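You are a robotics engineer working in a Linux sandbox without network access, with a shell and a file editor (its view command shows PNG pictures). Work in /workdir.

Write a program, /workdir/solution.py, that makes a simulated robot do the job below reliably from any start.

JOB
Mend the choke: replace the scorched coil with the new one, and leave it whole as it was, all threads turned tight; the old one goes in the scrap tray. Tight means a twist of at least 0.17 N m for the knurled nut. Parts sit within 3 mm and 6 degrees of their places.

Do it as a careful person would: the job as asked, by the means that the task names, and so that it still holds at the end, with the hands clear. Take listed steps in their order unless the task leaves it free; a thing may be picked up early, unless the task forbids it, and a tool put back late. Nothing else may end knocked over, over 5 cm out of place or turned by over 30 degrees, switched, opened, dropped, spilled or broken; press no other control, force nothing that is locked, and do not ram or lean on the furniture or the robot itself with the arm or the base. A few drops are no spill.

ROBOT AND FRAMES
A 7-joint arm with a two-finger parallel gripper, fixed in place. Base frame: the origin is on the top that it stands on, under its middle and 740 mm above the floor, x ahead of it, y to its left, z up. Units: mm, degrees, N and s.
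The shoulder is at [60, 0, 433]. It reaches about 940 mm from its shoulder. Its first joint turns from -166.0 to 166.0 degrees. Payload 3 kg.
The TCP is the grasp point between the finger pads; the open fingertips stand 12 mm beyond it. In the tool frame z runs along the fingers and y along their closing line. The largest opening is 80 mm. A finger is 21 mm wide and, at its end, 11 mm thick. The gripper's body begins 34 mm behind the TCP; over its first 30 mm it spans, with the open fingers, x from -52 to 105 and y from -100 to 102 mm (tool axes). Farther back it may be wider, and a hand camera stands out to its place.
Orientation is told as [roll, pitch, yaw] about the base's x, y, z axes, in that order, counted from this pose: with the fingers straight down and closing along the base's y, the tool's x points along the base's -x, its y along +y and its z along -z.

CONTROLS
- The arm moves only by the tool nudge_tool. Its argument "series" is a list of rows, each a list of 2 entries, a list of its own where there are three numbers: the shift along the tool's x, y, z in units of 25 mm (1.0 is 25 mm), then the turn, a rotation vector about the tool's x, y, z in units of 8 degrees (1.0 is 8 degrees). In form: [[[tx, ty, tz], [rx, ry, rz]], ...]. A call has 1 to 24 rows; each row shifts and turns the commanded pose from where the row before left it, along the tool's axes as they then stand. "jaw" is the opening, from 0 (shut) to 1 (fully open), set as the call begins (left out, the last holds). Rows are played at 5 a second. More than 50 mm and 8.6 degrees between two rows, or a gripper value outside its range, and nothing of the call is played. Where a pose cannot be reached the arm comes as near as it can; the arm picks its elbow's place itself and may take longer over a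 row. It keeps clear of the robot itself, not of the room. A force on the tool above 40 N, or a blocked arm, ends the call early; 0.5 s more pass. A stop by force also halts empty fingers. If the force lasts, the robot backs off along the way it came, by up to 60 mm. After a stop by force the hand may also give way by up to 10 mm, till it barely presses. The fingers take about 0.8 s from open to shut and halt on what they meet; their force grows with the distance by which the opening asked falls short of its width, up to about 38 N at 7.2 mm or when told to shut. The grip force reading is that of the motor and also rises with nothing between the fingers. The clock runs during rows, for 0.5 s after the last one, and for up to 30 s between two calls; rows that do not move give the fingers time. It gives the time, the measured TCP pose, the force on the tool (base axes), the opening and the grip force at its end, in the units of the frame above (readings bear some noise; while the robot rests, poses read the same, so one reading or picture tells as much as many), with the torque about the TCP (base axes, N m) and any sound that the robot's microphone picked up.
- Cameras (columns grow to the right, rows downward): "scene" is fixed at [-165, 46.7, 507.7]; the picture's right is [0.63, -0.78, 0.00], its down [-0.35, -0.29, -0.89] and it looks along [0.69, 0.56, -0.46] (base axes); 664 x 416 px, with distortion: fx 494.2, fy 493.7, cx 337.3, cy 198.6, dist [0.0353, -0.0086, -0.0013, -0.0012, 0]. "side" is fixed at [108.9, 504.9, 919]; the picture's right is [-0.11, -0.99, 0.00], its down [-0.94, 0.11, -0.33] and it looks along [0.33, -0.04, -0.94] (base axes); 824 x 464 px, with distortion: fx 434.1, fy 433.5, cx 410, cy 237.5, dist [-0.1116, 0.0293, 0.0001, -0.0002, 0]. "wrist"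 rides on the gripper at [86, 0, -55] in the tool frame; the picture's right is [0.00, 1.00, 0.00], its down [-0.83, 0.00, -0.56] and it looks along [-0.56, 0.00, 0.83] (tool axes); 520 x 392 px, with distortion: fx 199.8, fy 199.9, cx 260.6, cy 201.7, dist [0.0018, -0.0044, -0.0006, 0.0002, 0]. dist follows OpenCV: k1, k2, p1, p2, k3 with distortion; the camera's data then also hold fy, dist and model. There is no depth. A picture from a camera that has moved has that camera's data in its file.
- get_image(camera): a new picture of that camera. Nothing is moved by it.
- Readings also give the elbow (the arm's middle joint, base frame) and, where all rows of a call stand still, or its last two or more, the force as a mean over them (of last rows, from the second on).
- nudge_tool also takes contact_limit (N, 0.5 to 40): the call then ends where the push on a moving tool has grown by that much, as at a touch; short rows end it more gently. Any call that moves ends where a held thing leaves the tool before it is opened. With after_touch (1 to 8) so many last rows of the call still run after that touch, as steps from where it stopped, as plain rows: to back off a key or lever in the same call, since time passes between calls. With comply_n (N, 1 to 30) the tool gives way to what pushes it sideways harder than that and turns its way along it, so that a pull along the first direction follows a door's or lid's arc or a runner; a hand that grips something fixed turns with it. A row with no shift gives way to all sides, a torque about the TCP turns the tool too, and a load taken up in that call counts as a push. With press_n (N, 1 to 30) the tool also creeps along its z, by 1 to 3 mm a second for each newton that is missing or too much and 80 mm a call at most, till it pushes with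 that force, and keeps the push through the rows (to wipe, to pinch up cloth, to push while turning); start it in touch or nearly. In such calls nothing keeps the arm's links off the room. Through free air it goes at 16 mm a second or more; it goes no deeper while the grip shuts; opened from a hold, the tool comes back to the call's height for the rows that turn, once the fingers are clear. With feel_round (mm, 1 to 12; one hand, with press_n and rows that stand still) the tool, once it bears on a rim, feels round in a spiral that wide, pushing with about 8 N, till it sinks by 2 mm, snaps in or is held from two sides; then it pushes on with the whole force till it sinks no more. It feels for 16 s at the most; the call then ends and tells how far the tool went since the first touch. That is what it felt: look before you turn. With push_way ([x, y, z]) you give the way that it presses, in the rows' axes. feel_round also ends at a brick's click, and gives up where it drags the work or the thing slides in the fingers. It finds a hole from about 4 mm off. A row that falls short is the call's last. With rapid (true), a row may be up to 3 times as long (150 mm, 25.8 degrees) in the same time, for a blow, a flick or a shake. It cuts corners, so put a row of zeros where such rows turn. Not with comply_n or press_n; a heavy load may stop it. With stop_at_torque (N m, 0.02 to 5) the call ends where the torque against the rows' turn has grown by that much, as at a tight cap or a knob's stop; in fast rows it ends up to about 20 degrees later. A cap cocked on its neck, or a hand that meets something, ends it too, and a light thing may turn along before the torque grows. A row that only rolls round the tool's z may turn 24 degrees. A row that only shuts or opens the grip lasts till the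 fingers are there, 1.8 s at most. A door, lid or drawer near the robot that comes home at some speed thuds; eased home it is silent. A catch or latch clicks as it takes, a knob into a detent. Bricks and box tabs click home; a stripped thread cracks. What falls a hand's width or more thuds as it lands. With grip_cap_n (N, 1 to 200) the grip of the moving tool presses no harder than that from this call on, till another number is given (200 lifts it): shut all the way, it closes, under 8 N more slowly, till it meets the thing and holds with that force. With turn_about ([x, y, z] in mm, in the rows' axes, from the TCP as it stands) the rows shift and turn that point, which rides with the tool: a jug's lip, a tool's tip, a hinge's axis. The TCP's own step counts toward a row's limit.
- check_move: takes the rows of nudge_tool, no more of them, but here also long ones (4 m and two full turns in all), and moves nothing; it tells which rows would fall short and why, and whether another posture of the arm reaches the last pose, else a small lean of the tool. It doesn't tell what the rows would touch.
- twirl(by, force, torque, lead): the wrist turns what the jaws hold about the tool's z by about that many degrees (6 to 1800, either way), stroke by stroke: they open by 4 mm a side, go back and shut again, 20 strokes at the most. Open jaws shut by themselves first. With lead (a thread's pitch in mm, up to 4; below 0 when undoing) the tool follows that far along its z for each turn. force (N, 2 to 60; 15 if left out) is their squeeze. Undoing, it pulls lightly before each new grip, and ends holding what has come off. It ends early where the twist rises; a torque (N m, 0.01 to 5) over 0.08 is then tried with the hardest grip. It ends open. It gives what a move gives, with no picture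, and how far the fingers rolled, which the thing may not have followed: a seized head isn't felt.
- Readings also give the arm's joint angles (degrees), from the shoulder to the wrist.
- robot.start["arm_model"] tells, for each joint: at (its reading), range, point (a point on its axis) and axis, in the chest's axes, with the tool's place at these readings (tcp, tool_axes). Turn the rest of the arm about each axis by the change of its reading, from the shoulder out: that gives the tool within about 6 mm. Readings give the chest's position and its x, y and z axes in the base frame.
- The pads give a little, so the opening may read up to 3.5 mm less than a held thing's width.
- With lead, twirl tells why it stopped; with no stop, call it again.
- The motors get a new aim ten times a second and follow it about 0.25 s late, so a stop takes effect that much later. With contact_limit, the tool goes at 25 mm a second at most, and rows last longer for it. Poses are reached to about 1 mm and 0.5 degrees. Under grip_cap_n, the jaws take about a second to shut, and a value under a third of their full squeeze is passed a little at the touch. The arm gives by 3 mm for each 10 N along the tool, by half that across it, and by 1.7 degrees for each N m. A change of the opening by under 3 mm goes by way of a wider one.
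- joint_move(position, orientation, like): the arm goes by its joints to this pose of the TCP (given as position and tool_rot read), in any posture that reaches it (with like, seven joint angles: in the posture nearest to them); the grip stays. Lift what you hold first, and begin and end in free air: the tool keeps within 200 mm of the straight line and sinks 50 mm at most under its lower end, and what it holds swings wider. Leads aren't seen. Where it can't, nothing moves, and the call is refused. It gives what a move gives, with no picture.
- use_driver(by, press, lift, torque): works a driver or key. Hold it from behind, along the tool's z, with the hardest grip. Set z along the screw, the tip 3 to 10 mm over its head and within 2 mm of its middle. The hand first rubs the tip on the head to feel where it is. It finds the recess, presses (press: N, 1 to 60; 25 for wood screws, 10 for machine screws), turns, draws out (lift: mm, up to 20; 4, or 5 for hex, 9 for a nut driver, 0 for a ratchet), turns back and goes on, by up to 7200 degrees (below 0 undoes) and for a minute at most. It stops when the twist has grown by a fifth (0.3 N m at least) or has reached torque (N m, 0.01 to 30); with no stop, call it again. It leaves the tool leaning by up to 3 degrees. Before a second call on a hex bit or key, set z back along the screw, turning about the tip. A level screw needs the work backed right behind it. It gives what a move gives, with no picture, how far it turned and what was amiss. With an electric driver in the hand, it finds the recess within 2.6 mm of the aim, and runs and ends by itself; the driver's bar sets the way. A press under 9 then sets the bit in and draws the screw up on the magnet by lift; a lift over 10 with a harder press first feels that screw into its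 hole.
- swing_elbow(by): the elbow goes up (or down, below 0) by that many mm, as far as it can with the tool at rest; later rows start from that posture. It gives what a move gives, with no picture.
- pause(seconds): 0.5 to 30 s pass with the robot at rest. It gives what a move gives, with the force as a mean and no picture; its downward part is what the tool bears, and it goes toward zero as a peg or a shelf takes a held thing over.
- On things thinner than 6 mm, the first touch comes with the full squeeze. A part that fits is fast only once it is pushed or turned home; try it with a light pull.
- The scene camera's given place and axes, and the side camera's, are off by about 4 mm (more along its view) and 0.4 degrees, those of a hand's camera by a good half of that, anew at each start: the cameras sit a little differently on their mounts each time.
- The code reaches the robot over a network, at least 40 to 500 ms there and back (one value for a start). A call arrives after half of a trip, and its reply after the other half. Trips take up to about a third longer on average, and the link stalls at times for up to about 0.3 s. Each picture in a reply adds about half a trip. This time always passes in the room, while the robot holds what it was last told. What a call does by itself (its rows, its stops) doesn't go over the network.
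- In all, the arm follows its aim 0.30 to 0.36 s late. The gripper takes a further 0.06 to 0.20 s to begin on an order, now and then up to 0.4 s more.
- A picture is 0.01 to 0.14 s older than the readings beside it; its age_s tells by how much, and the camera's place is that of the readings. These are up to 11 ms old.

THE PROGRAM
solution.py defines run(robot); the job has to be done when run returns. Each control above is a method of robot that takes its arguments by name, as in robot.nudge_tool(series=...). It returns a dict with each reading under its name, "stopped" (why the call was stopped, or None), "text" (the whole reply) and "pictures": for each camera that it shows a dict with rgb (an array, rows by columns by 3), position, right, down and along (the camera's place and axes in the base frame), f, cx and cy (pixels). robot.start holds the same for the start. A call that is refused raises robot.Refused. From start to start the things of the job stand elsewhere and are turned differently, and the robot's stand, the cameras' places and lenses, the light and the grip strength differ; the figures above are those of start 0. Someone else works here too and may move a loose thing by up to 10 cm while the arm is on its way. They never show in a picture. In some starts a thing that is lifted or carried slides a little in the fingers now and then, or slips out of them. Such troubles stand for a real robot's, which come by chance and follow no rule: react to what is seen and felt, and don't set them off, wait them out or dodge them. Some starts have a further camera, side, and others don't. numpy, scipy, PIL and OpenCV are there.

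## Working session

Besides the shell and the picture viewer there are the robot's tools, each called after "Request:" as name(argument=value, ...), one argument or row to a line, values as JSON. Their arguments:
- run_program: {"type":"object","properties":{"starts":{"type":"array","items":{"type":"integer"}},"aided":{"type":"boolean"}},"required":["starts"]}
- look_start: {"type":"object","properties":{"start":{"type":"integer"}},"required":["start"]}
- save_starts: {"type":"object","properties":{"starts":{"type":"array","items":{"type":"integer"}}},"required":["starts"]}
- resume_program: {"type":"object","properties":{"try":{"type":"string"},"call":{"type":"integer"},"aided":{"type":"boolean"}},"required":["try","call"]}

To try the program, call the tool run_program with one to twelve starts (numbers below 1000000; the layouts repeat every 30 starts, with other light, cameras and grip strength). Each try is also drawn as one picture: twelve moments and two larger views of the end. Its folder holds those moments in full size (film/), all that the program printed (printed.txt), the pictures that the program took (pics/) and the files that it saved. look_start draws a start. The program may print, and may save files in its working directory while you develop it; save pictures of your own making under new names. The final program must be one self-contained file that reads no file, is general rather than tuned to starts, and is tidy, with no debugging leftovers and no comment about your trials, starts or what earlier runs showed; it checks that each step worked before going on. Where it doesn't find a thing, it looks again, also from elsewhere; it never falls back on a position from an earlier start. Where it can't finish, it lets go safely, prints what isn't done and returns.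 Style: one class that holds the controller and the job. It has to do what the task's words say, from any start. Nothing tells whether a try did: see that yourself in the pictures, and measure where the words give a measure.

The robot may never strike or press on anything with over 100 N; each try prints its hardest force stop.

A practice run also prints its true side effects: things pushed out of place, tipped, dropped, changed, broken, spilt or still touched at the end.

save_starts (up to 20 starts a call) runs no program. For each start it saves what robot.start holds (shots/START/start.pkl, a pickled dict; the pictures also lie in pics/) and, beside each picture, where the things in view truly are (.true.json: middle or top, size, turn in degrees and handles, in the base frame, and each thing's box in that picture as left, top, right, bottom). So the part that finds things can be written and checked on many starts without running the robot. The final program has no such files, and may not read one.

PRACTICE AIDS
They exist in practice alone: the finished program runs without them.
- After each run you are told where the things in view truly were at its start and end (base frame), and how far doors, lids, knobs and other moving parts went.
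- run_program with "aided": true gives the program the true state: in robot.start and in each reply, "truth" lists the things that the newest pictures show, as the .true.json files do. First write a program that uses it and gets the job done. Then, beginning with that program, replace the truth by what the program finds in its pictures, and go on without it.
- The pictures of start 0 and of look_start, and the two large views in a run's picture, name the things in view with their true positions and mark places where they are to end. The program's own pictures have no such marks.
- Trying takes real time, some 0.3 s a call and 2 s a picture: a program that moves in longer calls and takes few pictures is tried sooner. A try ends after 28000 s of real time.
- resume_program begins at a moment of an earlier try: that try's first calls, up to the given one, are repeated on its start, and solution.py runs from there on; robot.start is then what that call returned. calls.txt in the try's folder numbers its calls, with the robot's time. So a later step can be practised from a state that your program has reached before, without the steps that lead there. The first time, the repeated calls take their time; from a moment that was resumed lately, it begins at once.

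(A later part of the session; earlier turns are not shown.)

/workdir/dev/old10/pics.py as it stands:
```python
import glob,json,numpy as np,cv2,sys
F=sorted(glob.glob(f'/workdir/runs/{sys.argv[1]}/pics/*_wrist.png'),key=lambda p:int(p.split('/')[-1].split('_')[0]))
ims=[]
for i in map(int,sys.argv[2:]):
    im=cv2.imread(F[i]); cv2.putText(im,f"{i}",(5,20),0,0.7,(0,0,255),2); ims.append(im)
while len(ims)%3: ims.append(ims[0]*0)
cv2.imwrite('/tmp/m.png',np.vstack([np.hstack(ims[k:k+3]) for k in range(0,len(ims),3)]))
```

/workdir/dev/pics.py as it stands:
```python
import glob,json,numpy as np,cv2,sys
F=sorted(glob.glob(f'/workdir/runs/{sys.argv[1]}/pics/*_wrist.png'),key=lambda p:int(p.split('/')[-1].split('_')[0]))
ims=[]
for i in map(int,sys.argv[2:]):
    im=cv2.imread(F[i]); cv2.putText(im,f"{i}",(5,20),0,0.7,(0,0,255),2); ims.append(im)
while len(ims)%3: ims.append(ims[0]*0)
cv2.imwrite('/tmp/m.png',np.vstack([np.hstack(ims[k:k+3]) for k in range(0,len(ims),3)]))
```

```bash
cd /workdir && sed -n 700,1040p dev/p4_job.py
```

```text
            hands += [(200, leaning(spot(hand), yaw, pitch)) for pitch in LEAN_RANGE[:, 1]]
        elif not np.allclose(in_hand, inverse(part.grip), atol=0.1):
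            hands += [(500, upright(UP * 0, yaw) @ part.grip)]
        own = apply(hand @ in_hand, part.points[::4])
        edge = look_up(room(~self.bench), feet[:, None] + own).min(1)
        cost = np.where(edge < 14, np.inf, 3 * np.maximum(45 - edge, 0))
        for tried in part.tried:
            cost += 160 * (np.linalg.norm((feet - spot(tried))[:, :2], axis=1) < 40)
        cost[roll_left(feet, yaw) < 12 + 0.5 * np.linalg.norm(lean_of(hand))] = np.inf
        for most, pose in hands:
            points = np.vstack([own, apply(pose, underside(part.width + 14, 12))])
            points[:, 2] = np.maximum(points[:, 2] - 3, 0.5)
            cost[overreach(pose, feet) > 0] += most
            for price, relief in reliefs:
                left = np.isfinite(cost)
                clash = overlap(relief, feet[left, None] + points) > 0
                cost[left] += np.where(clash, min(price, most), 0)
        return cost

    def lanes(self, part):
        """Where the bars that come off after a part will pass while it lies on the bench."""
        lanes = np.zeros(GRID.shape[:2], np.uint8)
        for bar in self.bars:
            if bar.park is not None and bar.seat[2] < part.seat[2]:
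                ends = [patch(pose, bar.length, bar.width + 30)
                        for pose in (self.seat_of(bar), bar.park)]
                cv2.fillConvexPoly(lanes, cv2.convexHull(cells(np.vstack(ends))), 5)
        return lanes

    def plan_parking(self, part, in_hand, origin, yaws):
        """A clear spot on the bench near the origin, with a clear way to it and little turning;
        None if there is none."""
        relief = self.booked(part)
        reliefs = [(price, spread(relief, by)) for price, by in ((np.inf, 5), (120, 10), (50, 20))]
        reliefs += [(300, spread(self.booked(part, TALL), 10)), (250, self.lanes(part))]
        feet = GRID[::2, ::2][(self.bench & (relief == 0))[::2, ::2]]
        feet = feet[(radius(feet) > 280) & (radius(feet) < 750)]
        cost = np.linalg.norm(feet - at_height(origin, 0), axis=1)
        cost += 3 * np.abs(radius(feet) - radius(feet).clip(330, 660))
        others = relief_of(self.loose(part)) > 16
        for blocked, wanted, price in ((~self.free, 100, 4), (others, 50, 2)):
            way = look_up(room(blocked), np.linspace(origin, feet, 12))
            cost += price * np.maximum(min(way[0, 0], wanted) - way.min(0), 0)
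        best = (np.inf, None)
        for yaw in yaws[0] + np.array(sorted(range(0, 360, 15), key=lambda by: abs(wrap(by)))):
            turning = np.min([np.abs(unwound(feet, yaw) - other) for other in yaws], axis=0)
            total = cost + 0.8 * turning
            near = total < best[0]
            if near.any():
                total = total[near] + self.parking_costs(part, in_hand, feet[near], yaw, reliefs)
                if total.min() < best[0]:
                    best = (total.min(), upright(feet[near][total.argmin()], yaw))
        return best[1]

    def plan_layout(self, ring):
        """Places for all that comes off.  The last bar to come off gets the nearest one, so that
        nothing is carried over the others; on a crowded bench the longest goes first."""
        for bars in (self.bars[::-1], self.bars):
            parts = [*bars, ring, *self.nuts]
            for part in parts:
                part.park = None
            for part in parts:
                part.park = self.plan_parking(part, inverse(part.grip), spot(self.seat_of(part)),
                                              self.seat_yaws(part))
            if all(part.park is not None for part in parts):
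                return
        raise RuntimeError("there is no room on the bench for the parts")

    def find_parking(self, part, in_hand, hand):
        """Keep a part's place if it suits this grip, or else take another; False if none does."""
        if part.park is not None:
            foot, yaw, reliefs = spot(part.park), heading(part.park), [(np.inf, self.booked(part))]
            if self.parking_costs(part, in_hand, foot[None], yaw, reliefs)[0] <= 150:
                return True
        park = self.plan_parking(part, in_hand, spot(hand), [yaw_of(hand)])
        if park is not None:
            part.park = park
        return park is not None

    def plan_grasp(self, part):
        """The grasp that is clear of other things and does most to get the part upright, or None.
        A makeshift one needs a place where the part can be put down again."""
        relief, wide = self.relief(part, 0), spread(self.relief(part, TALL), 10)
        usual = heading(part.park) if part.park is not None else self.yaw()
        options = []
        for grasp in grasps(part):
            points = apply(grasp.hand, underside(round(grasp.width) + 14))
            lift = max(overlap(relief, points) + 1.5, 0)
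            hand = grasp.hand = raised(grasp.hand, lift)
            grasp.price += (2 * righting(inverse(hand) @ grasp.pose)[1]
                            + 20 * (overlap(wide, points) > lift)
                            + 0.04 * abs(wrap(yaw_of(hand) - usual)) + failures(part, hand))
            if lift <= grasp.leeway and grasp.price < 600 and not overreach(hand):
                options.append(grasp)
        for grasp in sorted(options, key=lambda grasp: grasp.price)[:4]:
            in_hand = inverse(grasp.hand) @ grasp.pose
            if grasp.kind == "usual" or self.find_parking(part, in_hand, grasp.hand):
                return grasp
        return None

    def fingertips(self, part, tips, yaws, layers, wide):
        """The poses of the shut fingers, with their end at one of these points (best the first),
        that are least in the way: each with a price, and with how far the fingers have to come in
        along their length, to get under what overhangs."""
        options = []
        for tip, yaw, pitch in product(tips, yaws, range(-30, 46, 15)):
            if roll_left(tip, yaw) > 25:
                hand = reachable(leaning(tip + 12 * UP, yaw, pitch))
                hand[:3, 3] += tip - apply(hand, [-10 * np.sign(pitch), 0, 12])
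                points = apply(hand, underside(0))
                above, inward = min((max(overlap(layers[-1], points - by * hand[:3, 2]), 0), by)
                                    for by in (0, 40))
                hard = max(intrusion(layers, points).max(), above)
                soft = np.clip(overlap(wide, points), 0, 40)
                price = 0.6 * (180 - tilt(hand)) + apart(tip, tips[0]) + failures(part, hand)
                if hard < 30 and overreach(hand) < 3:
                    options.append((price + 10 * hard + soft, hand, inward))
        return sorted(options, key=lambda option: option[0])[:6]

    def crowding(self, part, shifts):
        """What would speak against gripping a part after each of these shifts."""
        relief, waist = spread(self.relief(part, 0), 5), apply(part.pose, part.waist)
        cost = np.full(shifts.shape[:-1], 300.0)
        options = list(grasps(part))
        for grasp in options[::1 + len(options) // 250]:
            highest = raised(grasp.hand, grasp.leeway - 1.5)
            points = apply(highest, underside(round(grasp.width) + 14, 10))
            better = (cost > grasp.price) & (overreach(grasp.hand, shifts) == 0)
            clear = overlap(relief, shifts[better][:, None] + points) <= 0
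            cost[better] = np.where(clear, grasp.price, cost[better])
        cost -= 0.7 * np.minimum(look_up(room(relief > waist[2]), waist + shifts), 90)
        return cost + 3 * np.maximum(40 - look_up(room(~self.bench), waist + shifts), 0)

    def plan_drag(self, part):
        """How the shut fingers can bring a part to where they get round it: by pressing on its top,
        which works best across a bar, or by pushing from behind."""
        layers = np.array([self.relief(part, 0, below) for below in LAYERS])
        wide = spread(self.relief(part, TALL), 10)
        own, waist = apply(part.pose, part.points), apply(part.pose, part.waist)
        on_top = self.fingertips(part, tops(part), range(0, 360, 15), layers, wide)
        ways, lengths = np.arange(0, 360, 15), np.arange(0, 151, 10)
        shifts = lengths[:, None] * ray(heading(part.pose) + ways)[:, None]
        costs = self.crowding(part, shifts)
        costs = (costs + np.roll(costs, 1, 1) + np.roll(costs, 2, 1)) / 3 + 0.3 * lengths
        costs[:, :3] = np.inf
        best = Record(cost=np.inf)
        for way, steps, cost in zip(ways, shifts, costs):
            facing = heading(part.pose) + way
            lengthwise = 1 if part.threaded else abs(ray(way)[0]) * (not part.round)
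            options = [(price + 20 + 90 * lengthwise, *how, 0) for price, *how in on_top]
            if part.round or way % 90 == 0:
                behind = waist + ray(facing) * (((own - waist) @ ray(facing)).min() - 20)
                tip = at_height(behind, own[:, 2].min() + 3)
                pushers = self.fingertips(part, [tip], facing + np.arange(0, 360, 90), layers, wide)
                options += [(*pusher, 8) for pusher in pushers]
            mark = upright(waist, facing)
            for price, hand, inward, gap in options:
                points = np.vstack([own + UP, apply(hand, underside(0))])
                clashes = (intrusion(layers, steps[:, None] + points) > 0).sum(1)
                blocked = (clashes > clashes[0] + 2) | (overreach(hand, steps) > 3)
                risk = np.maximum.accumulate(blocked * (250 + 2 * (clashes - clashes[0]).clip(0)))
                total = cost + price + failures(part, mark) + risk
                if total.min() < best.cost:
                    best = Record(cost=total.min(), hand=hand, inward=inward, mark=mark, gap=gap,
                                  shift=steps[total.argmin()])
        if best.cost == np.inf:
            raise RuntimeError(f"the {part.name} lies where the fingers cannot get at it")
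        part.tried += [best.hand, best.mark]
        return best

    def plan_scrapping(self, coil, foot):
        """The hand's pose that stands the held coil in the tray, clear of the things round it and
        with the camera clear of the robot."""
        relief = spread(self.relief(self.tray), 15)
        hands = [reachable(standing(coil, self.in_hand, foot, yaw))
                 for yaw in self.yaw() + np.arange(0, 360, 15) if roll_left(foot, yaw) > 10]
        return min(hands, key=lambda hand: (
            abs(yaw_of(hand) - self.yaw()) + 5 * failures(coil, hand)
            + 20 * max(overlap(relief, apply(hand, underside(58, 10))), 0)
            + 4 * max(220 - radius(spot(hand @ self.mount)), 0)))

    def nuts_in_reach(self, centres, yaw, spare=0):
        reach = np.array([radius(centres + ray(yaw) * x) for x in STUDS])
        return (reach.min(0) >= NUT_REACH[0] + spare) & (reach.max(0) <= NUT_REACH[1] - spare)

    def plan_slide(self):
        """Two poses of the choke, after a swing about one end and after a straight shift, that
        bring both nuts within reach by a short and clear way."""
        low, high = room(~self.bench | (relief_of(self.loose()) > 0)), room(~self.free)
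        rim = loop(rectangle(240, 84), 0)[::3, :3]
        least = min(look_up(low, apply(self.choke, rim)).min(), 14)
        best = (np.inf, None)
        for end, twist in product((-120, 120), range(-60, 61, 10)):
            swing = [pivoted(self.choke, [end, 0, 0], UP * by) for by in np.linspace(0, twist, 6)]
            origin, facing = spot(swing[-1]), heading(swing[-1])
            goals = plan_grid(origin, 160, 8).reshape(-1, 3)
            goals = goals[self.nuts_in_reach(goals, facing, 12)]
            if len(goals) and all(look_up(low, apply(pose, rim)).min() >= least for pose in swing):
                shifts, outline = (goals - origin)[:, None], apply(swing[-1], rim)
                left = np.array([look_up(low, share * shifts + outline).min(1)
                                 for share in (0.2, 0.4, 0.6, 0.8, 1)])
                headroom = np.min([look_up(high, goals + ray(facing) * x) for x in STUDS], axis=0)
                cost = (np.linalg.norm(goals - origin, axis=1) + 2.5 * abs(twist) + 30 * bool(twist)
                        + 2 * np.maximum(30 - left[-1], 0) + 4 * np.maximum(60 - headroom, 0))
                cost[left.min(0) < least] = np.inf
                if cost.min() < best[0]:
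                    best = (cost.min(), [swing[-1], upright(goals[cost.argmin()], facing)])
        if best[1] is None:
            raise RuntimeError("there is no room to bring the nuts within reach")
        return best[1]

    # -------------------------------------------------------------------------------- handling

    def haul(self, way, along):
        """Slide the whole choke through these poses by one place on its clamp bar, taking some of
        its weight; a little more on the way out, where the arm sags as it pushes."""
        grips = [hand_at([along, 0, CLAMP_MIDDLE], side) for side in (0, 180)]
        grip = max(grips, key=lambda grip: min(
            10, *(roll_left(spot(pose @ grip), yaw_of(pose @ grip)) for pose in way))
            - 0.01 * abs(yaw_of(way[0] @ grip) - self.yaw()))
        self.travel(lifted_to(way[0] @ grip, 160), jaw=0.55)
        self.check_choke(self.look())
        self.glide(raised(way[0] @ grip, 30), step=20)
        if self.lower(way[0] @ grip, 6, force=6, fine=4):
            raise Setback("the fingers met something beside the clamp bar")
        self.set_jaw(0)
        if abs(self.reading["opening"] - 24) > 4:
            raise Setback("the fingers missed the clamp bar")
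        lift = 11 if radius(spot(way[-1] @ grip)) > radius(spot(self.aim)) else 9
        gripped, poses = self.tool(), route(self.aim, raised(way[0] @ grip, 9), 3)
        for pose in way[1:]:
            poses += route(poses[-1], raised(pose @ grip, lift), 6)
        self.play(poses)
        self.move(lifted_to(self.aim, CLAMP_MIDDLE), 3)
        moved = self.tool() @ inverse(gripped) @ self.choke
        self.choke = upright(at_height(spot(moved), 0), heading(moved))
        self.set_jaw(44)
        self.rise(160)
        self.study_choke()

    def slide(self, goal):
        """Swing the choke by the end that has further to go, and then shift it by its middle."""
        twist = wrap(heading(goal) - heading(self.choke))
        if abs(twist) > 4:
            ways = np.linalg.norm(apply(goal, STUD_FEET) - apply(self.choke, STUD_FEET), axis=1)
            side = np.sign(ways[1] - ways[0])
            self.haul([pivoted(self.choke, [-120 * side, 0, 0], UP * by)
                       for by in np.linspace(0, twist + np.sign(twist), 9)], 65 * side)
        shift = spot(goal) - spot(self.choke)
        if np.linalg.norm(shift) > 6:
            way = [self.choke, frame(shift + 4 * shift / np.linalg.norm(shift)) @ self.choke]
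            places = np.arange(-45, 46, 15)
            reach = radius([apply(pose, np.outer(places, [1, 0, 0])) for pose in way])
            cost = np.abs(places) + 10 * np.abs(reach - reach.clip(320, 765)).sum(0)
            self.haul(way, places[cost.argmin()])

    def bring_in_reach(self):
        if not self.nuts_in_reach(spot(self.choke), heading(self.choke)):
            for goal in self.plan_slide():
                self.trail.append(self.choke)
                self.slide(goal)
            if not self.nuts_in_reach(spot(self.choke), heading(self.choke)):
                raise Setback("the choke did not slide all the way")

    def slide_back(self):
        """Return the choke along the way it came."""
        while len(self.trail) > 1:
            self.slide(self.trail[-1])
            self.trail.pop()
        for home in self.trail * 3:
            self.slide(home)
        if any(apart(spot(self.choke), spot(home)) > 25 for home in self.trail):
            raise Setback("the choke did not slide all the way")

    def close_on(self, part, hand, least, most):
        """Go down round a part and grip it; its width should be between two values."""
        if not self.lower(hand, 4, force=5):
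            self.home_in(hand)
        elif self.aim[2, 3] > hand[2, 3] + 3:
            raise Setback(f"the fingers came down on something at the {part.name}")
        self.set_jaw(0)
        if not least - 3 < self.reading["opening"] < most + 1.8:
            raise Setback(f"the fingers did not close on the {part.name}")

    def take(self, part, hand, pose):
        """Note how a part lies in the hand; the pads have centred and squared it."""
        self.in_hand = inverse(hand) @ pose
        self.in_hand[::2, 3] = spot(inverse(self.tool()) @ pose)[::2]
        self.held, self.held_width, part.place = part, self.reading["opening"], "hand"
        self.held_as_usual = True

    def release(self, place):
        part = self.held
        part.pose, part.place, self.held = self.tool() @ self.in_hand, place, None
        self.set_jaw(self.held_width + 14)

    def put_down_here(self):
        self.lower(lifted_to(self.aim, 12), 30)
        self.release("lost")

    def foot_height(self):
        return apply(self.tool() @ self.in_hand, self.held.points)[:, 2].min()

    def reach_for_seated(self, part, yaw):
        """Hover over a part on the choke, check that all is in place, and grip it."""
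        pose = upright(spot(self.seat_of(part)), yaw)
        self.travel(lifted_to(pose @ part.grip, 160), jaw=(part.width + 14) / 80)
        self.check_choke(self.look())
        self.close_on(part, pose @ part.grip, part.width, part.width)
        return pose

    def lift_off(self, part):
        wanted = self.yaw() if part.park is None else unwound(spot(part.park), heading(part.park))
        yaw = min(self.seat_yaws(part), key=lambda yaw: abs(yaw - wanted))
        pose = self.reach_for_seated(part, yaw)
        self.take(part, pose @ part.grip, pose)
        part.facing = round(yaw - heading(self.choke))
        if not self.move(raised(self.aim, part.entry - part.seat[2] + 8), 5, contact_limit=20):
            raise Setback(f"the {part.name} is stuck")

    def nut_is_fast(self):
        """Try the gripped nut with a light pull, and go back if it holds."""
        start, height = self.aim, self.reading["position"][2]
        self.move(raised(start, 5), 2.5)
        self.play([self.aim] * 3)
        pull = -self.reading.get("mean force", self.reading["force"])[2]
        fast = pull > 3.5 or self.reading["position"][2] < height + 1.2
        if fast:
            self.move(start, 4)
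        return fast

    def unscrew(self, nut):
        stroke = np.ptp(ROLL_RANGE)
        yaw = self.seat_yaws(nut)[0] - stroke
        self.reach_for_seated(nut, yaw)
        for _ in range(14):
            self.roll(stroke, lead=min(stroke / 360, THREAD - nut.off), jaw=0)
            nut.off = min(nut.off + stroke / 360, THREAD)
            if abs(self.reading["opening"] - nut.width) > 3:
                raise Setback("the fingers lost the nut")
            if nut.off == THREAD and not self.nut_is_fast():
```

```bash
cd /workdir && sed -n 1040,1369p dev/p4_job.py
```

```text
            if nut.off == THREAD and not self.nut_is_fast():
                self.take(nut, self.tool(), self.tool() @ inverse(nut.grip))
                self.glide(raised(self.aim, 20), step=5)
                return
            self.roll(yaw - self.yaw(), jaw=(nut.width + 12) / 80)
        raise RuntimeError("a nut does not come off")

    def drag(self, part):
        """Move a part out from where the fingers cannot get round it.  It may be left anywhere
        along the stroke, so the search for it begins at the middle."""
        plan = self.plan_drag(part)
        part.place = "lost"
        brink = raised(plan.hand, 10)
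        outside = drawn_back(brink, plan.inward)
        self.travel(lifted_to(outside, max(plan.hand[2, 3] + 60, OVER_CHOKE)), jaw=0)
        if self.play(route(self.aim, outside, 5) + route(outside, brink, 3), contact_limit=4):
            self.move(raised(plan.hand, 0 if plan.gap else -8), 2, contact_limit=4)
        if np.linalg.norm(spot(self.aim) - spot(plan.hand)) < 6:
            push = dict(press_n=10, push_way=(-self.aim[2, :3]).round(4).tolist())
            if plan.gap:
                push = dict(contact_limit=15)
            self.play([self.aim] * 5, **push)
            stroke = plan.shift * (1 + plan.gap / np.linalg.norm(plan.shift))
            self.move(frame(stroke) @ self.aim, 5, **push)
            part.pose = frame(plan.shift / 2) @ part.pose
        else:
            part.tried += [plan.hand] * 2
        self.move(raised(drawn_back(self.aim, plan.inward), 20), 5, contact_limit=8)
        raise Setback(f"the fingers cannot get round the {part.name}")

    def look_closely(self, part, grasp):
        """Correct a grasp of a part on the bench by a picture from just above it."""
        if not self.see(part, [self.look()], spot(grasp.pose), 130):
            part.place = "lost"
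            raise Setback(f"the {part.name} is not where it was")
        pose = nearest_alike(part, part.pose, grasp.pose)
        if part.round:
            pose = frame(spot(pose), grasp.pose[:3, :3])
        change = pose @ inverse(grasp.pose)
        if apart(spot(pose), spot(grasp.pose)) > 12 or abs(heading(change)) > 8:
            raise Setback(f"the {part.name} had moved")
        grasp.hand, grasp.pose = change @ grasp.hand, pose

    def pick_up(self, part):
        grasp = self.plan_grasp(part)
        if grasp is None:
            self.drag(part)
        part.tried.append(grasp.hand)
        self.travel(raised(grasp.hand, 85), jaw=min((grasp.width + 14) / 80, 1))
        if part.place == "bench":
            self.look_closely(part, grasp)
        part.place = "lost"
        least = part.height if grasp.kind == "rough" else grasp.width
        self.close_on(part, grasp.hand, least, grasp.width)
        self.take(part, grasp.hand, grasp.pose)
        if not part.round and swapped(grasp.pose, part.pose):
            part.facing += 180
        self.held_as_usual = grasp.kind == "usual"
        if not self.move(raised(self.aim, 25), 5, contact_limit=15):
            self.release("lost")
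            raise Setback(f"the {part.name} is caught")
        if self.held_as_usual:
            part.tried.pop()

    def take_up(self, part):
        """Get a part into the fingers, wherever it is."""
        if part.place == "lost":
            self.hunt(part)
        if part.place == "seat":
            remove = self.unscrew if part.threaded else self.lift_off
            remove(part)
        elif part.place != "hand":
            self.pick_up(part)

    def set_down(self, foot, yaw):
        """Lower the held part until it stands; True if that is at the expected height.  One that is
        held anyhow may hang askew, so it is pressed flat."""
        goal = standing(self.held, self.in_hand, foot, yaw)
        if self.aim[2, 3] > goal[2, 3] + 50:
            self.glide(raised(goal, 42), step=20)
        touched = self.lower(raised(goal, -8), 17)
        if touched and not self.held_as_usual and self.foot_height() > foot[2] + 5:
            self.move(goal, 2, contact_limit=8)
        return touched and abs(self.foot_height() - foot[2]) < (8.5 if self.held_as_usual else 25)

    def set_aside(self):
        """Stand the held part on the bench.  After a makeshift grip that is a setback, since the
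        part has to be looked at and taken anew."""
        part = self.held
        if not self.find_parking(part, self.in_hand, self.aim):
            raise RuntimeError(f"there is no room on the bench for the {part.name}")
        foot, yaw = spot(part.park), heading(part.park)
        try:
            self.carry(standing(part, self.in_hand, foot, yaw))
            if not self.set_down(foot, yaw):
                self.held_as_usual = False
                raise Setback(f"the bench is not clear for the {part.name}")
        except Setback:
            if self.held:
                part.tried.append(part.park)
            raise
        if not self.held_as_usual:
            self.release("lost")
            raise Setback(f"the {part.name} needs a new grip")
        self.release("bench")
        part.pose = upright(at_height(spot(part.pose), 0), heading(part.pose))

    def is_down(self):
        """Whether the held part is on its seat.  One that seems a little high may only have slid
        in the fingers, which a picture tells."""
        part, seat = self.held, self.seat_of(self.held)
        high = self.foot_height() - seat[2, 3]
        if not 3 < high < 10:
            return abs(high) <= 3
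        views, slack = [self.look()], (1, 1, 0.7, 0, 0, 0.3)
        down, up = (fit(views, placed(part.solids), pose, slack, self.scene(), spans=(4, 2.5))
                    for pose in (seat, lifted_to(seat, part.entry)))
        return down.score > max(up.score, 0.3)

    def feel_for_post(self):
        """Let the held part feel round for its post.  Feeling that finds no end may have dragged
        the choke aside; that is False for a nut, which cannot be turned off its middle."""
        self.play([self.aim] * 2, press_n=8, feel_round=4)
        return bool(self.reading["stopped"]) or not self.held.threaded

    def insert(self):
        """Put the held part over its posts and down on its seat."""
        part = self.held
        part.off = THREAD * part.threaded
        foot = spot(self.seat_of(part))
        yaw = min(self.seat_yaws(part), key=lambda yaw: abs(yaw - self.yaw()))
        self.carry(standing(part, self.in_hand, foot, yaw))
        for along, across, twist in ATTEMPTS[:3 if part.round else None]:
            shift = ray(yaw) * along + ray(yaw + 90) * across
            goal = standing(part, self.in_hand, foot + shift, yaw + twist)
            entry = raised(goal, part.entry - foot[2])
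            self.glide(raised(entry, 10), step=10)
            self.home_in(raised(entry, 10))
            touched = self.lower(raised(entry, -4), 10, force=2, fine=1)
            if not touched or part.round or self.foot_height() < part.entry - 2.5:
                touched = self.lower(raised(goal, -8), 15, force=6)
            if touched and part.round and self.foot_height() > foot[2] + 3:
                touched = self.feel_for_post()
            if touched and self.is_down():
                return
            self.glide(lifted_to(self.aim, entry[2, 3] + 10), step=5)
            if not touched:
                break
        self.set_aside()
        self.study_choke()
        raise Setback(f"the {part.name} does not go over its posts")

    def turn_nut(self, nut, turns):
        """Run the gripped nut down by so many turns, with a new grip where the roll ends."""
        goal = nut.off - turns
        while nut.off > goal + 0.01:
            low, high = bearing(spot(self.aim)) + np.array(ROLL_RANGE)
            by = min((nut.off - goal) * 360, high - low)
            if self.yaw() - low < by - 1:
                self.roll(30 * ((high - self.yaw() + 1) // 30), jaw=(nut.width + 12) / 80)
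                by = min(by, self.yaw() - low + 1)
            before = self.yaw()
            self.roll(-by, lead=-by / 360, jaw=0)
            if abs(self.reading["opening"] - nut.width) > 3 or before - self.yaw() < 1:
                raise Setback("the fingers lost the nut")
            nut.off -= (before - self.yaw()) / 360
            if self.reading["stopped"]:
                raise Setback("the nut does not run freely")

    def creep(self, nut, twist):
        """Turn the gripped nut on in small steps until it has twice resisted with this twist, or
        until the pads only slip on it."""
        felt = [0.0]
        while sum(np.array(felt) > twist) < 2 and sum(np.array(felt) > 0.21) < 14:
            if len(felt) > 150:
                raise RuntimeError("a nut does not get tight")
            if self.yaw() - bearing(spot(self.aim)) < ROLL_RANGE[0] + 8:
                self.roll(270, lead=-0.5, jaw=(nut.width + 12) / 80)
                self.set_jaw(0)
            step = 7 if felt[-1] < 0.1 else 3
            self.roll(-step)
            nut.off = max(nut.off - step / 360, 0)
            felt.append(self.reading["torque"][2])

    # ------------------------------------------------------------------------------------- job

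    def persist(self, step, *arguments):
        """Each step starts from whatever state it finds, so after a setback it is simply redone."""
        for _ in range(30):
            try:
                return step(*arguments)
            except Setback as setback:
                reason = setback
                self.back_off()
        raise RuntimeError(reason)

    def back_off(self):
        """Open the empty fingers and lift them clear.  If the arm is cramped it takes up a better
        posture; with a part in the hand it first tries to do so without lifting it high.  Where a
        wrist that has turned over will not come back with the part, that is put down."""
        cramped = self.fell_short()
        with suppress(Setback):
            if self.held and cramped and self.cramps and self.wrist_turned_over():
                if look_up(room(~self.bench | (self.relief() > 0)), spot(self.aim)) > 25:
                    self.put_down_here()
            if not self.held:
                self.set_jaw(max(self.reading["opening"] + 14, 40))
            self.rise(OVER_CHOKE + 20)
        self.cramps = self.cramps + 1 if cramped or self.fell_short() else 0
        with suppress(Setback):
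            if self.cramps:
                self.raise_elbow()
            self.untwist(self.cramps > (2 if self.held else 0))

    def fetch(self, part):
        """Get a part into the fingers in the usual way, with a new grip if need be."""
        self.take_up(part)
        if not self.held_as_usual:
            self.set_aside()

    def take_off(self, part):
        self.take_up(part)
        self.set_aside()

    def scrap(self, coil):
        self.fetch(coil)
        for _ in range(3):
            middle = spot(self.tray.pose)
            shift = np.clip(radius(middle).clip(300, 750) - radius(middle), -18, 18)
            foot = around(radius(middle) + shift, bearing(middle), 4)
            hand = self.plan_scrapping(coil, foot)
            self.carry(hand, floor=70)
            if not self.see(self.tray, [self.look()], middle, 130):
                self.set_aside()
                self.see(self.tray, self.look_over(middle, OVER_ALL), middle, 300)
                raise Setback("the tray had moved")
            if apart(spot(self.tray.pose), middle) < 6:
                if not self.set_down(foot, yaw_of(hand)):
                    coil.tried.append(hand)
                    raise Setback("the coil did not reach the tray's floor")
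                self.release("tray")
                self.rise(110)
                if self.weigh_up(coil, [self.look()], coil.pose, (4, 4, 3, 0, 0, 0)).score < 0.3:
                    coil.place = "lost"
                    raise Setback("the coil does not stand in the tray")
                coil.park = None
                return
        raise Setback("the tray does not stay in its place")

    def put_on(self, part):
        if part.place == "lost":
            self.hunt(part)
        if part.place == "seat" and not part.threaded:
            return
        self.fetch(part)
        self.insert()
        if part.threaded:
            part.place, self.held = "seat", None
            self.turn_nut(part, THREAD - 0.3)
            if not self.nut_is_fast():
                self.take(part, self.tool(), self.tool() @ inverse(part.grip))
                raise Setback("the nut has not caught its thread")
            self.set_jaw(part.width + 14)
        else:
            self.release("seat")
            self.rise(160)
            if not self.on_seat(part, [self.look()]):
                part.place = "lost"
                raise Setback(f"the {part.name} is not on its seat")
        part.park = None

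    def tighten(self, nut, twist):
        self.reach_for_seated(nut, self.seat_yaws(nut)[0])
        self.creep(nut, twist)
        self.set_jaw(nut.width + 14)

    def steps(self):
        """The job, step by step; each is named before it is done."""
        yield "finding the choke, the new coil and the tray"
        self.persist(self.survey)
        leg = self.scorched_leg(self.persist(self.study_choke))
        self.bench, self.free = map_bench(self.views, self.scene(), spot(self.choke))
        old_coil, ring = self.coils[leg], self.rings[leg]
        old_coil.name, self.new_coil.seat = "scorched coil", old_coil.seat
        yield "bringing both nuts within reach"
        self.persist(self.bring_in_reach)
        self.plan_layout(ring)
        for part in (*self.nuts, *self.bars, ring):
            yield f"taking off the {part.name}"
            self.persist(self.take_off, part)
        yield "putting the scorched coil in the tray"
        self.persist(self.scrap, old_coil)
        self.persist(self.study_choke)
        for part in (self.new_coil, ring, *reversed(self.bars), *self.nuts):
            yield f"putting on the {part.name}"
            self.persist(self.put_on, part)
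        yield "tightening the nuts"
        first, second = self.nuts
        for nut, twist in ((second, 0.12), (first, TIGHT), (second, TIGHT), (first, TIGHT - 0.04)):
            self.persist(self.tighten, nut, twist)
        yield "sliding the choke back to its place"
        self.persist(self.slide_back)

    def let_go(self):
        """Put down what is held, on the spot if it will go nowhere else, and lift the hand."""
        for _ in range(3):
            with suppress(Setback, RuntimeError):
                if self.held:
                    self.set_aside()
            self.back_off()
        if self.held:
            self.put_down_here()
        self.rise(260)

    def run(self):
        doing = None
        try:
            for doing in self.steps():
                pass
            print("The choke is mended and the scorched coil is in the tray.")
        except Exception as trouble:
            print(f"Not done: {doing}, and all that follows it: {trouble}.")
        try:
            self.persist(self.let_go)
        except Exception as trouble:
            print(f"The hand could not be put safely away: {trouble}.")


def run(robot):
    ChokeRepair(robot).run()
```

```bash
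cd /workdir && python3 dev/pics.py 057_start123 38 39 43 47 48 49 50 51 53 && sed -n 262,335p runs/057_start123/calls.txt | tr '\n' ';' && cat dev/replay.py && cat dev/spy.py && cat dev/p2_parts.py
```

```text
262 548.0 s get_image;263 549.6 s nudge_tool;264 550.6 s nudge_tool;265 550.7 s get_image;266 560.8 s nudge_tool;267 562.0 s nudge_tool;268 562.0 s get_image;269 567.0 s nudge_tool;270 568.6 s nudge_tool;271 570.4 s nudge_tool;272 575.7 s nudge_tool;273 576.7 s nudge_tool;274 577.8 s nudge_tool;275 579.0 s nudge_tool;276 580.1 s nudge_tool;277 581.1 s nudge_tool;278 582.0 s nudge_tool;279 583.4 s nudge_tool;280 584.6 s nudge_tool;281 586.6 s nudge_tool;282 587.8 s nudge_tool;283 588.8 s nudge_tool;284 589.9 s nudge_tool;285 590.9 s nudge_tool;286 592.6 s nudge_tool;287 593.7 s nudge_tool;288 594.7 s nudge_tool;289 595.7 s nudge_tool;290 596.6 s nudge_tool;291 597.9 s nudge_tool;292 598.9 s nudge_tool;293 599.9 s nudge_tool;294 601.2 s nudge_tool;295 602.2 s nudge_tool;296 603.8 s nudge_tool;297 605.0 s nudge_tool;298 606.0 s nudge_tool;299 607.1 s nudge_tool;300 608.1 s nudge_tool;301 609.2 s nudge_tool;302 610.2 s nudge_tool;303 611.2 s nudge_tool;304 612.7 s nudge_tool;305 614.2 s nudge_tool;306 615.2 s nudge_tool;307 616.2 s nudge_tool;308 617.2 s nudge_tool;309 618.3 s nudge_tool;310 619.5 s nudge_tool;311 620.7 s nudge_tool;312 621.7 s nudge_tool;313 624.6 s nudge_tool;314 625.5 s nudge_tool;315 628.8 s nudge_tool;316 630.2 s nudge_tool;317 632.4 s nudge_tool;318 634.0 s nudge_tool;319 634.0 s get_image;320 637.0 s nudge_tool;321 637.1 s get_image;322 638.7 s nudge_tool;323 639.7 s nudge_tool;324 639.8 s get_image;325 641.4 s nudge_tool;326 642.3 s nudge_tool;327 642.4 s get_image;328 644.3 s nudge_tool;329 645.2 s nudge_tool;330 645.3 s get_image;331 647.1 s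 nudge_tool;332 650.4 s nudge_tool;333 651.9 s nudge_tool;334 653.1 s nudge_tool;335 653.2 s get_image;# offline state from the pictures of an untraced run
exec(open('/workdir/dev/loc.py').read().split('if __name__')[0].split('def judge')[0])
def pic(f):
    p=json.load(open(f)); p['rgb']=np.array(Image.open(f[:-4]+'png').convert('RGB')); return p
def replay(run,first,study,choke,tray,coil):
    R=f'/workdir/runs/{run}/pics/'; n=int(run.split('start')[1])
    F=sorted(glob.glob(R+'*_wrist.json'),key=lambda p:int(p.split('/')[-1].split('_')[0]))
    st=pickle.load(open(f'/workdir/shots/{n%30}/start.pkl','rb')); j=ChokeRepair(Fake(st))
    cam=view_of(pic(F[study[1]])).camera
    ty=cam[:3,0].copy(); ty[2]=0; ty/=np.linalg.norm(ty); tz=-UP; tx=np.cross(ty,tz)
    T=frame(spot(cam)-86*tx+55*tz,np.c_[tx,ty,tz]); j.mount=inverse(T)@cam; m0=j.mount.copy()
    def V(i,op=80):
        v=view_of(pic(F[i])); v.tool=v.camera@inverse(m0); v.camera=v.tool@j.mount; mask_hand(v,v.tool,op); return v
    S=[V(i) for i in first]; j.choke=choke
    f=fit([S[first.index(i)] for i in study],j.assembly(),j.choke,(5,5,0,0,0,3),(),MOUNT_SLACK,spans=(14,8,4,2.5)); j.choke=f.pose; j.reseat_camera(f.mount,S)
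    j.views=S; j.tray.pose=tray; j.new_coil.pose=coil; j.tray.place=j.new_coil.place='bench'
    j.bench,j.free=map_bench(S,j.scene(),spot(j.choke))
    return j,V
def put(j,T): j.aim=j.robot.T=T; j.reading=j.robot.nudge_tool([])


# ======== DEV ONLY ========
import resource; _mem=[0]
import pickle, time, traceback, functools
np.set_printoptions(suppress=True,precision=1,linewidth=250)
_f=None; _log=[]; _depth=[0]; _job=[None]; _truth={}
def say(*a): print(' '*_depth[0]+' '.join(map(str,a)),file=_f,flush=True)
class Spy:
    def __init__(s,r): s._r=r; s.start=r.start; s.Refused=r.Refused; s.n=0; s.last=r.start
    def __getattr__(s,name):
        def call(**k):
            s.n+=1; r=getattr(s._r,name)(**k)
            for t in r.get('truth',[]):
                if 'centre' in t: _truth.setdefault(s.n,[]).append(t)
            if name=='get_image':
                j=_job[0]
                _log.append({'n':s.n,**{k:v for k,v in s.last.items() if k not in('pictures','truth','text')},'truth':r.get('truth',[]),'mount':j.mount.copy(),'choke':j.choke,'held':j.held and j.held.name,'in_hand':j.in_hand,'parts':[(p.name,p.place,p.pose,p.off) for p in j.parts]})
                say('#%d look'%s.n); return r
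            s.last=r; s.note=(name,k); return r
        return call
def _d(x):
    if isinstance(x,Record): return getattr(x,'name','view')
    if isinstance(x,np.ndarray) and x.shape==(4,4): return f'<{spot(x)} {heading(x):.1f}>'
    if isinstance(x,float): return f'{x:.2f}'
    if isinstance(x,(list,tuple)): return '['+','.join(_d(y) for y in x[:6])+']'
    return str(x)
def _err(name,pose):
    if not _truth: return ''
    T=[t for n in range(_job[0].robot.n-6*(name!='choke core'),_job[0].robot.n+1)[::-1] for t in _truth.get(n,[]) if t['name']==name]
    if not T: return 'unseen'
    t=min(T,key=lambda t:np.linalg.norm(np.array(t['centre'])-spot(pose)))
    c=apply(pose,[0,0,t['size'][2]/2])
    return f"ERR {c-t['centre']} yaw {wrap(heading(pose)-t['yaw'],180):.1f} tilt {t['tilt']}"
def _trace(name):
    f=getattr(ChokeRepair,name)
    def g(self,*a,**k):
        say('>',name,*map(_d,a)); _depth[0]+=1
        try: r=f(self,*a,**k)
        except Exception as e:
            if not hasattr(e,'_seen'): e._seen=1; say('!!',type(e).__name__,e)
            raise
        finally:
            _depth[0]-=1; m=resource.getrusage(0).ru_maxrss//1024
            if m>_mem[0]+25: _mem[0]=m; say('MEM',m,name)
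        if name=='search_choke': say('  =',r and _d(r.pose),r and _err('choke core',r.pose),_sc)
        elif name=='see': say('  =',r,r and _d(a[0].pose),r and _err(a[0].name,a[0].pose),_sc)
        elif name in('on_seat','is_down'): say('  =',r,_sc)
        elif name=='plan_grasp': say('  =',r and (spot(r.hand),round(yaw_of(r.hand)),lean_of(r.hand),r.kind,round(r.price),round(r.width),round(righting(inverse(r.hand)@r.pose)[1])))
        elif name=='locate': say('  =',[(round(merit(f),2),spot(f.pose).round().tolist(),round(tilt(f.pose))) for f in r])
        elif name=='hunt': say('  =',a[0].place,apply(inverse(self.choke),spot(a[0].pose)),round(tilt(a[0].pose)),_err(a[0].name,a[0].pose))
        elif name=='plan_drag': say('  =',spot(r.hand),lean_of(r.hand),r.shift,'push' if r.gap else 'top')
        elif name=='plan_parking': say('  =',_d(r))
        elif name=='study_choke': say('  =',_d(self.choke),_err('choke core',self.choke),_sc)
        elif name=='bring_in_reach': np.savez_compressed('map.npz',bench=self.bench,free=self.free)
        elif r is not None and name!='reach_for_seated': say('  =',_d(r))
        _sc.clear()
        return r
    setattr(ChokeRepair,name,g)
_sc=[]; _lf=[0]; _fit=fit; _col=colour_at
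def fit(*a,**k):
    r=_lf[0]=_fit(*a,**k); _sc.append((round(r.score,2),r.count)); return r
def colour_at(*a):
    r=_col(*a); _sc.append('/'.join('%d'%x for x in r)); return r
_play=ChokeRepair.play
def _p(self,poses,**k):
    want=poses[-1]
    try: return _play(self,poses,**k)
    finally:
        l=self.reading; T=self.tool()
        std=('clock','position','tool_rot','force','torque','opening','gripper_force','joint angles','elbow','joints allow','chest','mean force')
        ex=[x for x in l['text'].split('\n') if x and not x.startswith(std)]
        say(f"#{self.robot.n} {l['clock']:.0f}s n{len(poses)}",spot(T),round(self.yaw(),1),'e',spot(T)-spot(want),(T[:3,:3]@turn_between(want[:3,:3],T[:3,:3])),'F',np.array(l.get('mean force',l['force'])),'T%.2f'%l['torque'][2],'op',l['opening'],'j3',round(l['joint angles'][2]),' '.join(f'{a}={_d(b)}' for a,b in k.items()),('STOP '+l['stopped']) if l['stopped'] else '',*ex)
ChokeRepair.play=_p
for _n in 'survey study_choke scorched_leg first_bearing swing bring_in_reach search_choke see on_seat is_down plan_grasp haul drag plan_drag locate hunt plan_parking plan_slide slide take_off scrap put_on tighten unscrew lift_off pick_up set_aside insert turn_nut creep back_off let_go plan_layout'.split():
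    if hasattr(ChokeRepair,_n): _trace(_n)
def run(robot):
    global _f
    _f=open('log.txt','w'); t=time.process_time()
    j=_job[0]=ChokeRepair(Spy(robot))
    try: j.run()
    except Exception: say(traceback.format_exc()); print(traceback.format_exc()[-600:])
    finally: pickle.dump(_log,open('log.pkl','wb')); say('cpu',time.process_time()-t)


# --------------------------------------------------------------------------------------- parts

FINGERS_DOWN = np.diag([-1.0, 1.0, -1.0])
LEGS = (-60.0, 0.0, 60.0)
STUDS = (-102.0, 102.0)
CORE = [block(240, 84, 0, 8), block(150, 26, 8, 22),
        *(drum(5.5, 8, 113, x) for x in STUDS), *(drum(20, 22, 67, x) for x in LEGS),
        *(drum(4.8, 67, 88, x) for x in (LEGS[0], LEGS[2]))]
TRAY = [block(120, 120, 0, 30, corner=4, rim=5, hollow=26)]
NUT = [drum(24.2, 8, 20, bore=7), drum(14, 0, 8, bore=7)]
CLAMP = [block(226, 23.8, 0, 10, corner=5, holes=(102, 8))]
INSULATOR = [block(150, 22, 0, 10, corner=1.5, holes=(60, 7))]
YOKE = [block(150, 26, 0, 14, holes=(60, 7))]
RING = [drum(34, 0, 11, bore=24)]
COIL = [drum(44, 0, 34, bore=23.4)]


def part(name, solids, size, grip, seat, entry, tint):
    """size is length, width and height, grip the TCP's height over the foot, seat the foot's x
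    and z in the choke, entry the foot's height as the holes meet their posts, and tint a test of
    the top's red, green and blue.  The long bar is held off its middle, so that the camera sees
    one of its holes.  place is "seat", "hand", "bench", "tray", "astray" or "lost"."""
    length, width, height = size
    across = np.linspace(-0.3, 0.3, 15) * length * (length != width)
    face = np.c_[across, np.zeros(15), np.full(15, height)]
    if length == width:
        face += ray(np.arange(15) * 24) * 0.42 * width
    return Record(name=name, solids=solids, length=length, width=width, height=height,
                  round=length == width, threaded=solids is NUT, tint=tint, face=face,
                  points=np.vstack([solid.edges[:, :3] for solid in solids]),
                  waist=UP * (solids[0].low + solids[0].high) / 2,
                  grip=frame([-12 * (length > 200), 0, grip], FINGERS_DOWN),
                  seat=np.array([seat[0], 0.0, seat[1]]), entry=entry,
                  place="seat", pose=None, park=None, facing=None, off=0.0, tried=[], doubts=0)


def nut_on(stud):
    return part("knurled nut", NUT, (24.2, 24.2, 20), 15.5, (stud, 101), 113,
                lambda r, g, b: (g > 1.15 * b) & (r - g < 1.2 * (g - b)))


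def coil_on(leg, name):
    return part(name, COIL, (44, 44, 34), 36, (leg, 22), 67,
                lambda r, g, b: (r > 1.4 * b) & (g > 1.25 * b))


def ring_on(leg):
    return part("spacer ring", RING, (34, 34, 11), 13.5, (leg, 56), 67,
                lambda r, g, b: (r < 1.25 * g) & (g < 1.55 * b))


def bars():
    """From the top down."""
    return [
        part("clamp bar", CLAMP, (226, 24, 10), 13.5, (0, 91), 113, lambda r, g, b: r < 1.3 * b),
        part("insulating bar", INSULATOR, (150, 22, 10), 13.5, (0, 81), 88,
             lambda r, g, b: r > 1.2 * g),
        part("iron yoke", YOKE, (150, 26, 14), 14, (0, 67), 88, lambda r, g, b: r < 1.12 * g),
    ]


def scrap_tray():
    return part("scrap tray", TRAY, (120, 120.1, 30), 0, (0, 0), 0, lambda r, g, b: r > 1.25 * g)


def alike(part, pose):
    """The poses that a part's symmetry makes the same as this one."""
    if part.round and 10 < tilt(pose) < 170:
        pose = pose @ upright(UP * 0, np.degrees(np.arctan2(pose[2, 1], pose[2, 0])))
    sides = [pose] if part.threaded else [pose, pivoted(pose, part.waist, [0, 180, 0])]
    return [side @ upright(UP * 0, spin) for side in sides
            for spin in range(0, 360, 15 if part.round else 180)]


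def nearest_alike(part, pose, other):
    return min(alike(part, pose), key=lambda pose: np.abs(pose - other)[:3, :3].max())


def swapped(pose, other):
    """Whether a bar has its ends the other way round in one pose than in the other."""
    return pose[:3, 0] @ other[:3, 0] < 0


def attitudes(part):
    """The ways a part may come to rest, its waist over the origin, and the yaws that differ."""
    if part.round:
        leans = [([0, pitch, 0], range(0, 360, 20) if pitch % 180 else [0])
                 for pitch in range(0, 181 if part.threaded else 91, 18)]
    else:
        leans = [([roll, 0, 0], range(0, 180, 3)) for roll in (0, 22, 90, -22)]
        leans += [([0, pitch, 0], range(0, 360, 3)) for pitch in (5, 12, 22)]
    poses = [(frame(UP * 0, turn(lean)) @ frame(-part.waist), yaws) for lean, yaws in leans]
    return [(raised(pose, -apply(pose, part.points)[:, 2].min()), yaws) for pose, yaws in poses]
```

View /tmp/m.png

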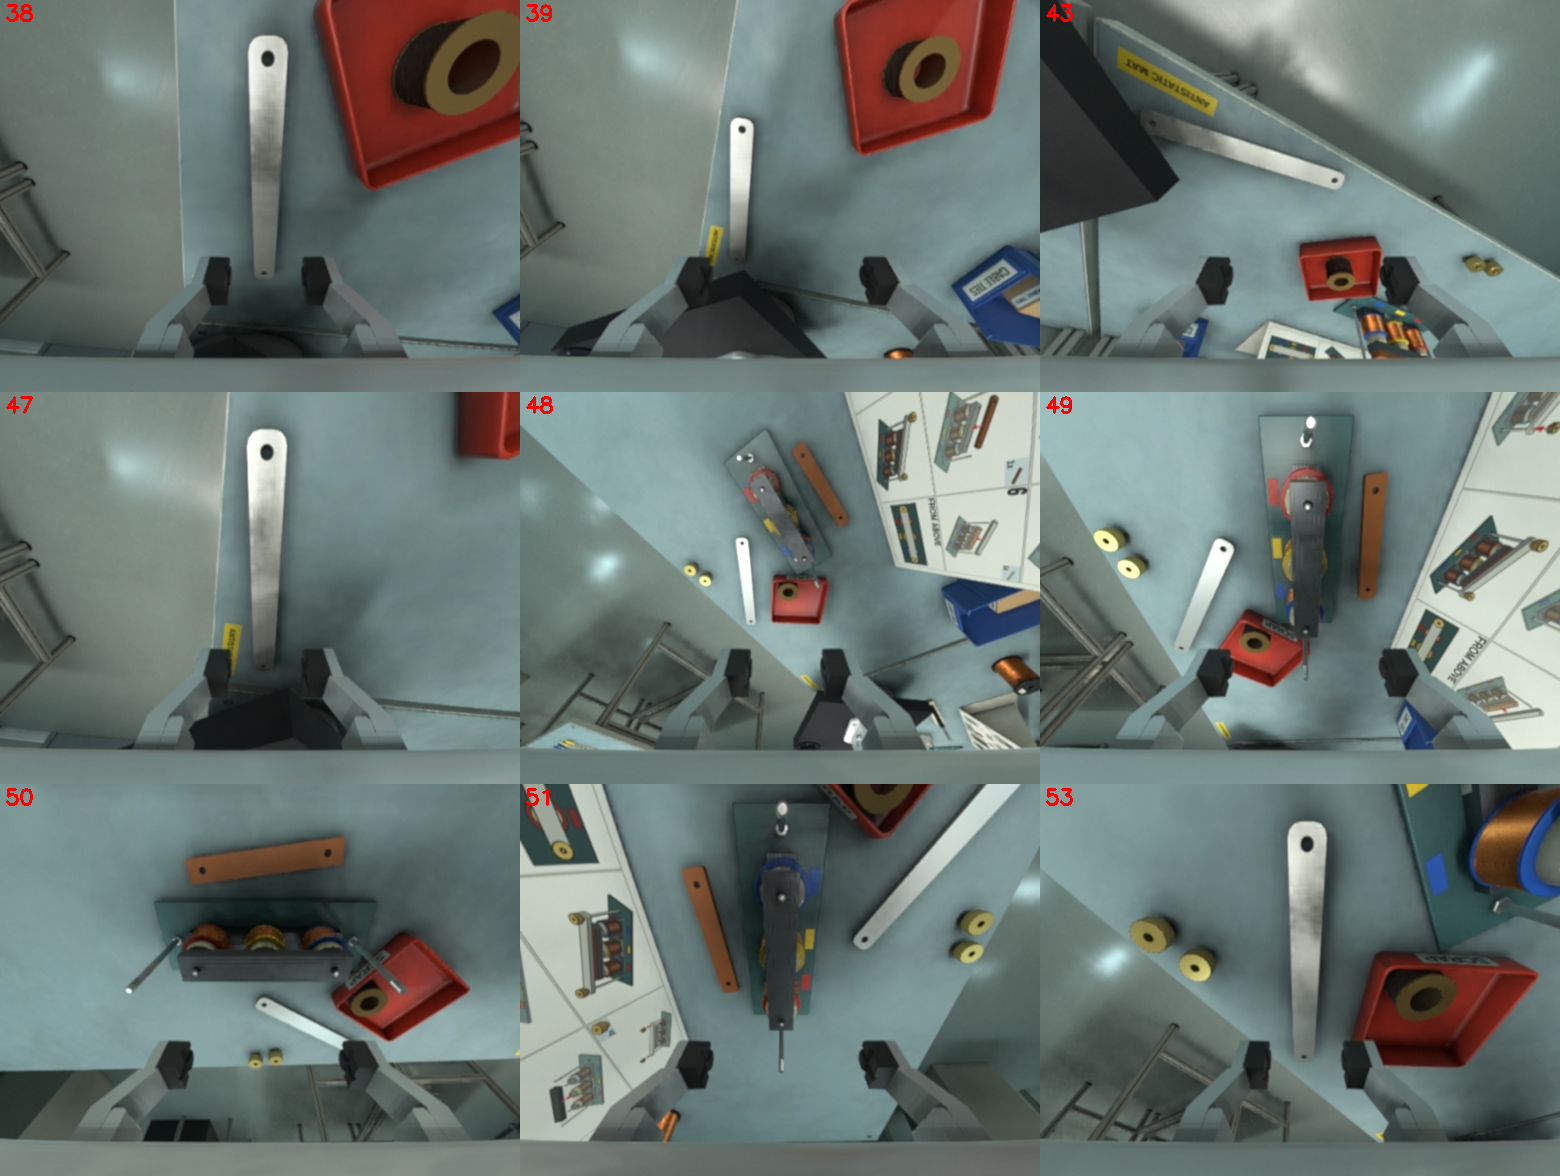

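```bash
cd /workdir && python3 dev/pics.py 057_start123 35 36 37 40 41 42 44 45 46 && ls runs/057_start123/film
```

```text
00_0s.png
01_44s.png
02_84s.png
03_126s.png
04_183s.png
05_263s.png
06_331s.png
07_459s.png
08_640s.png
09_791s.png
10_925s.png
11_1069s.png
```

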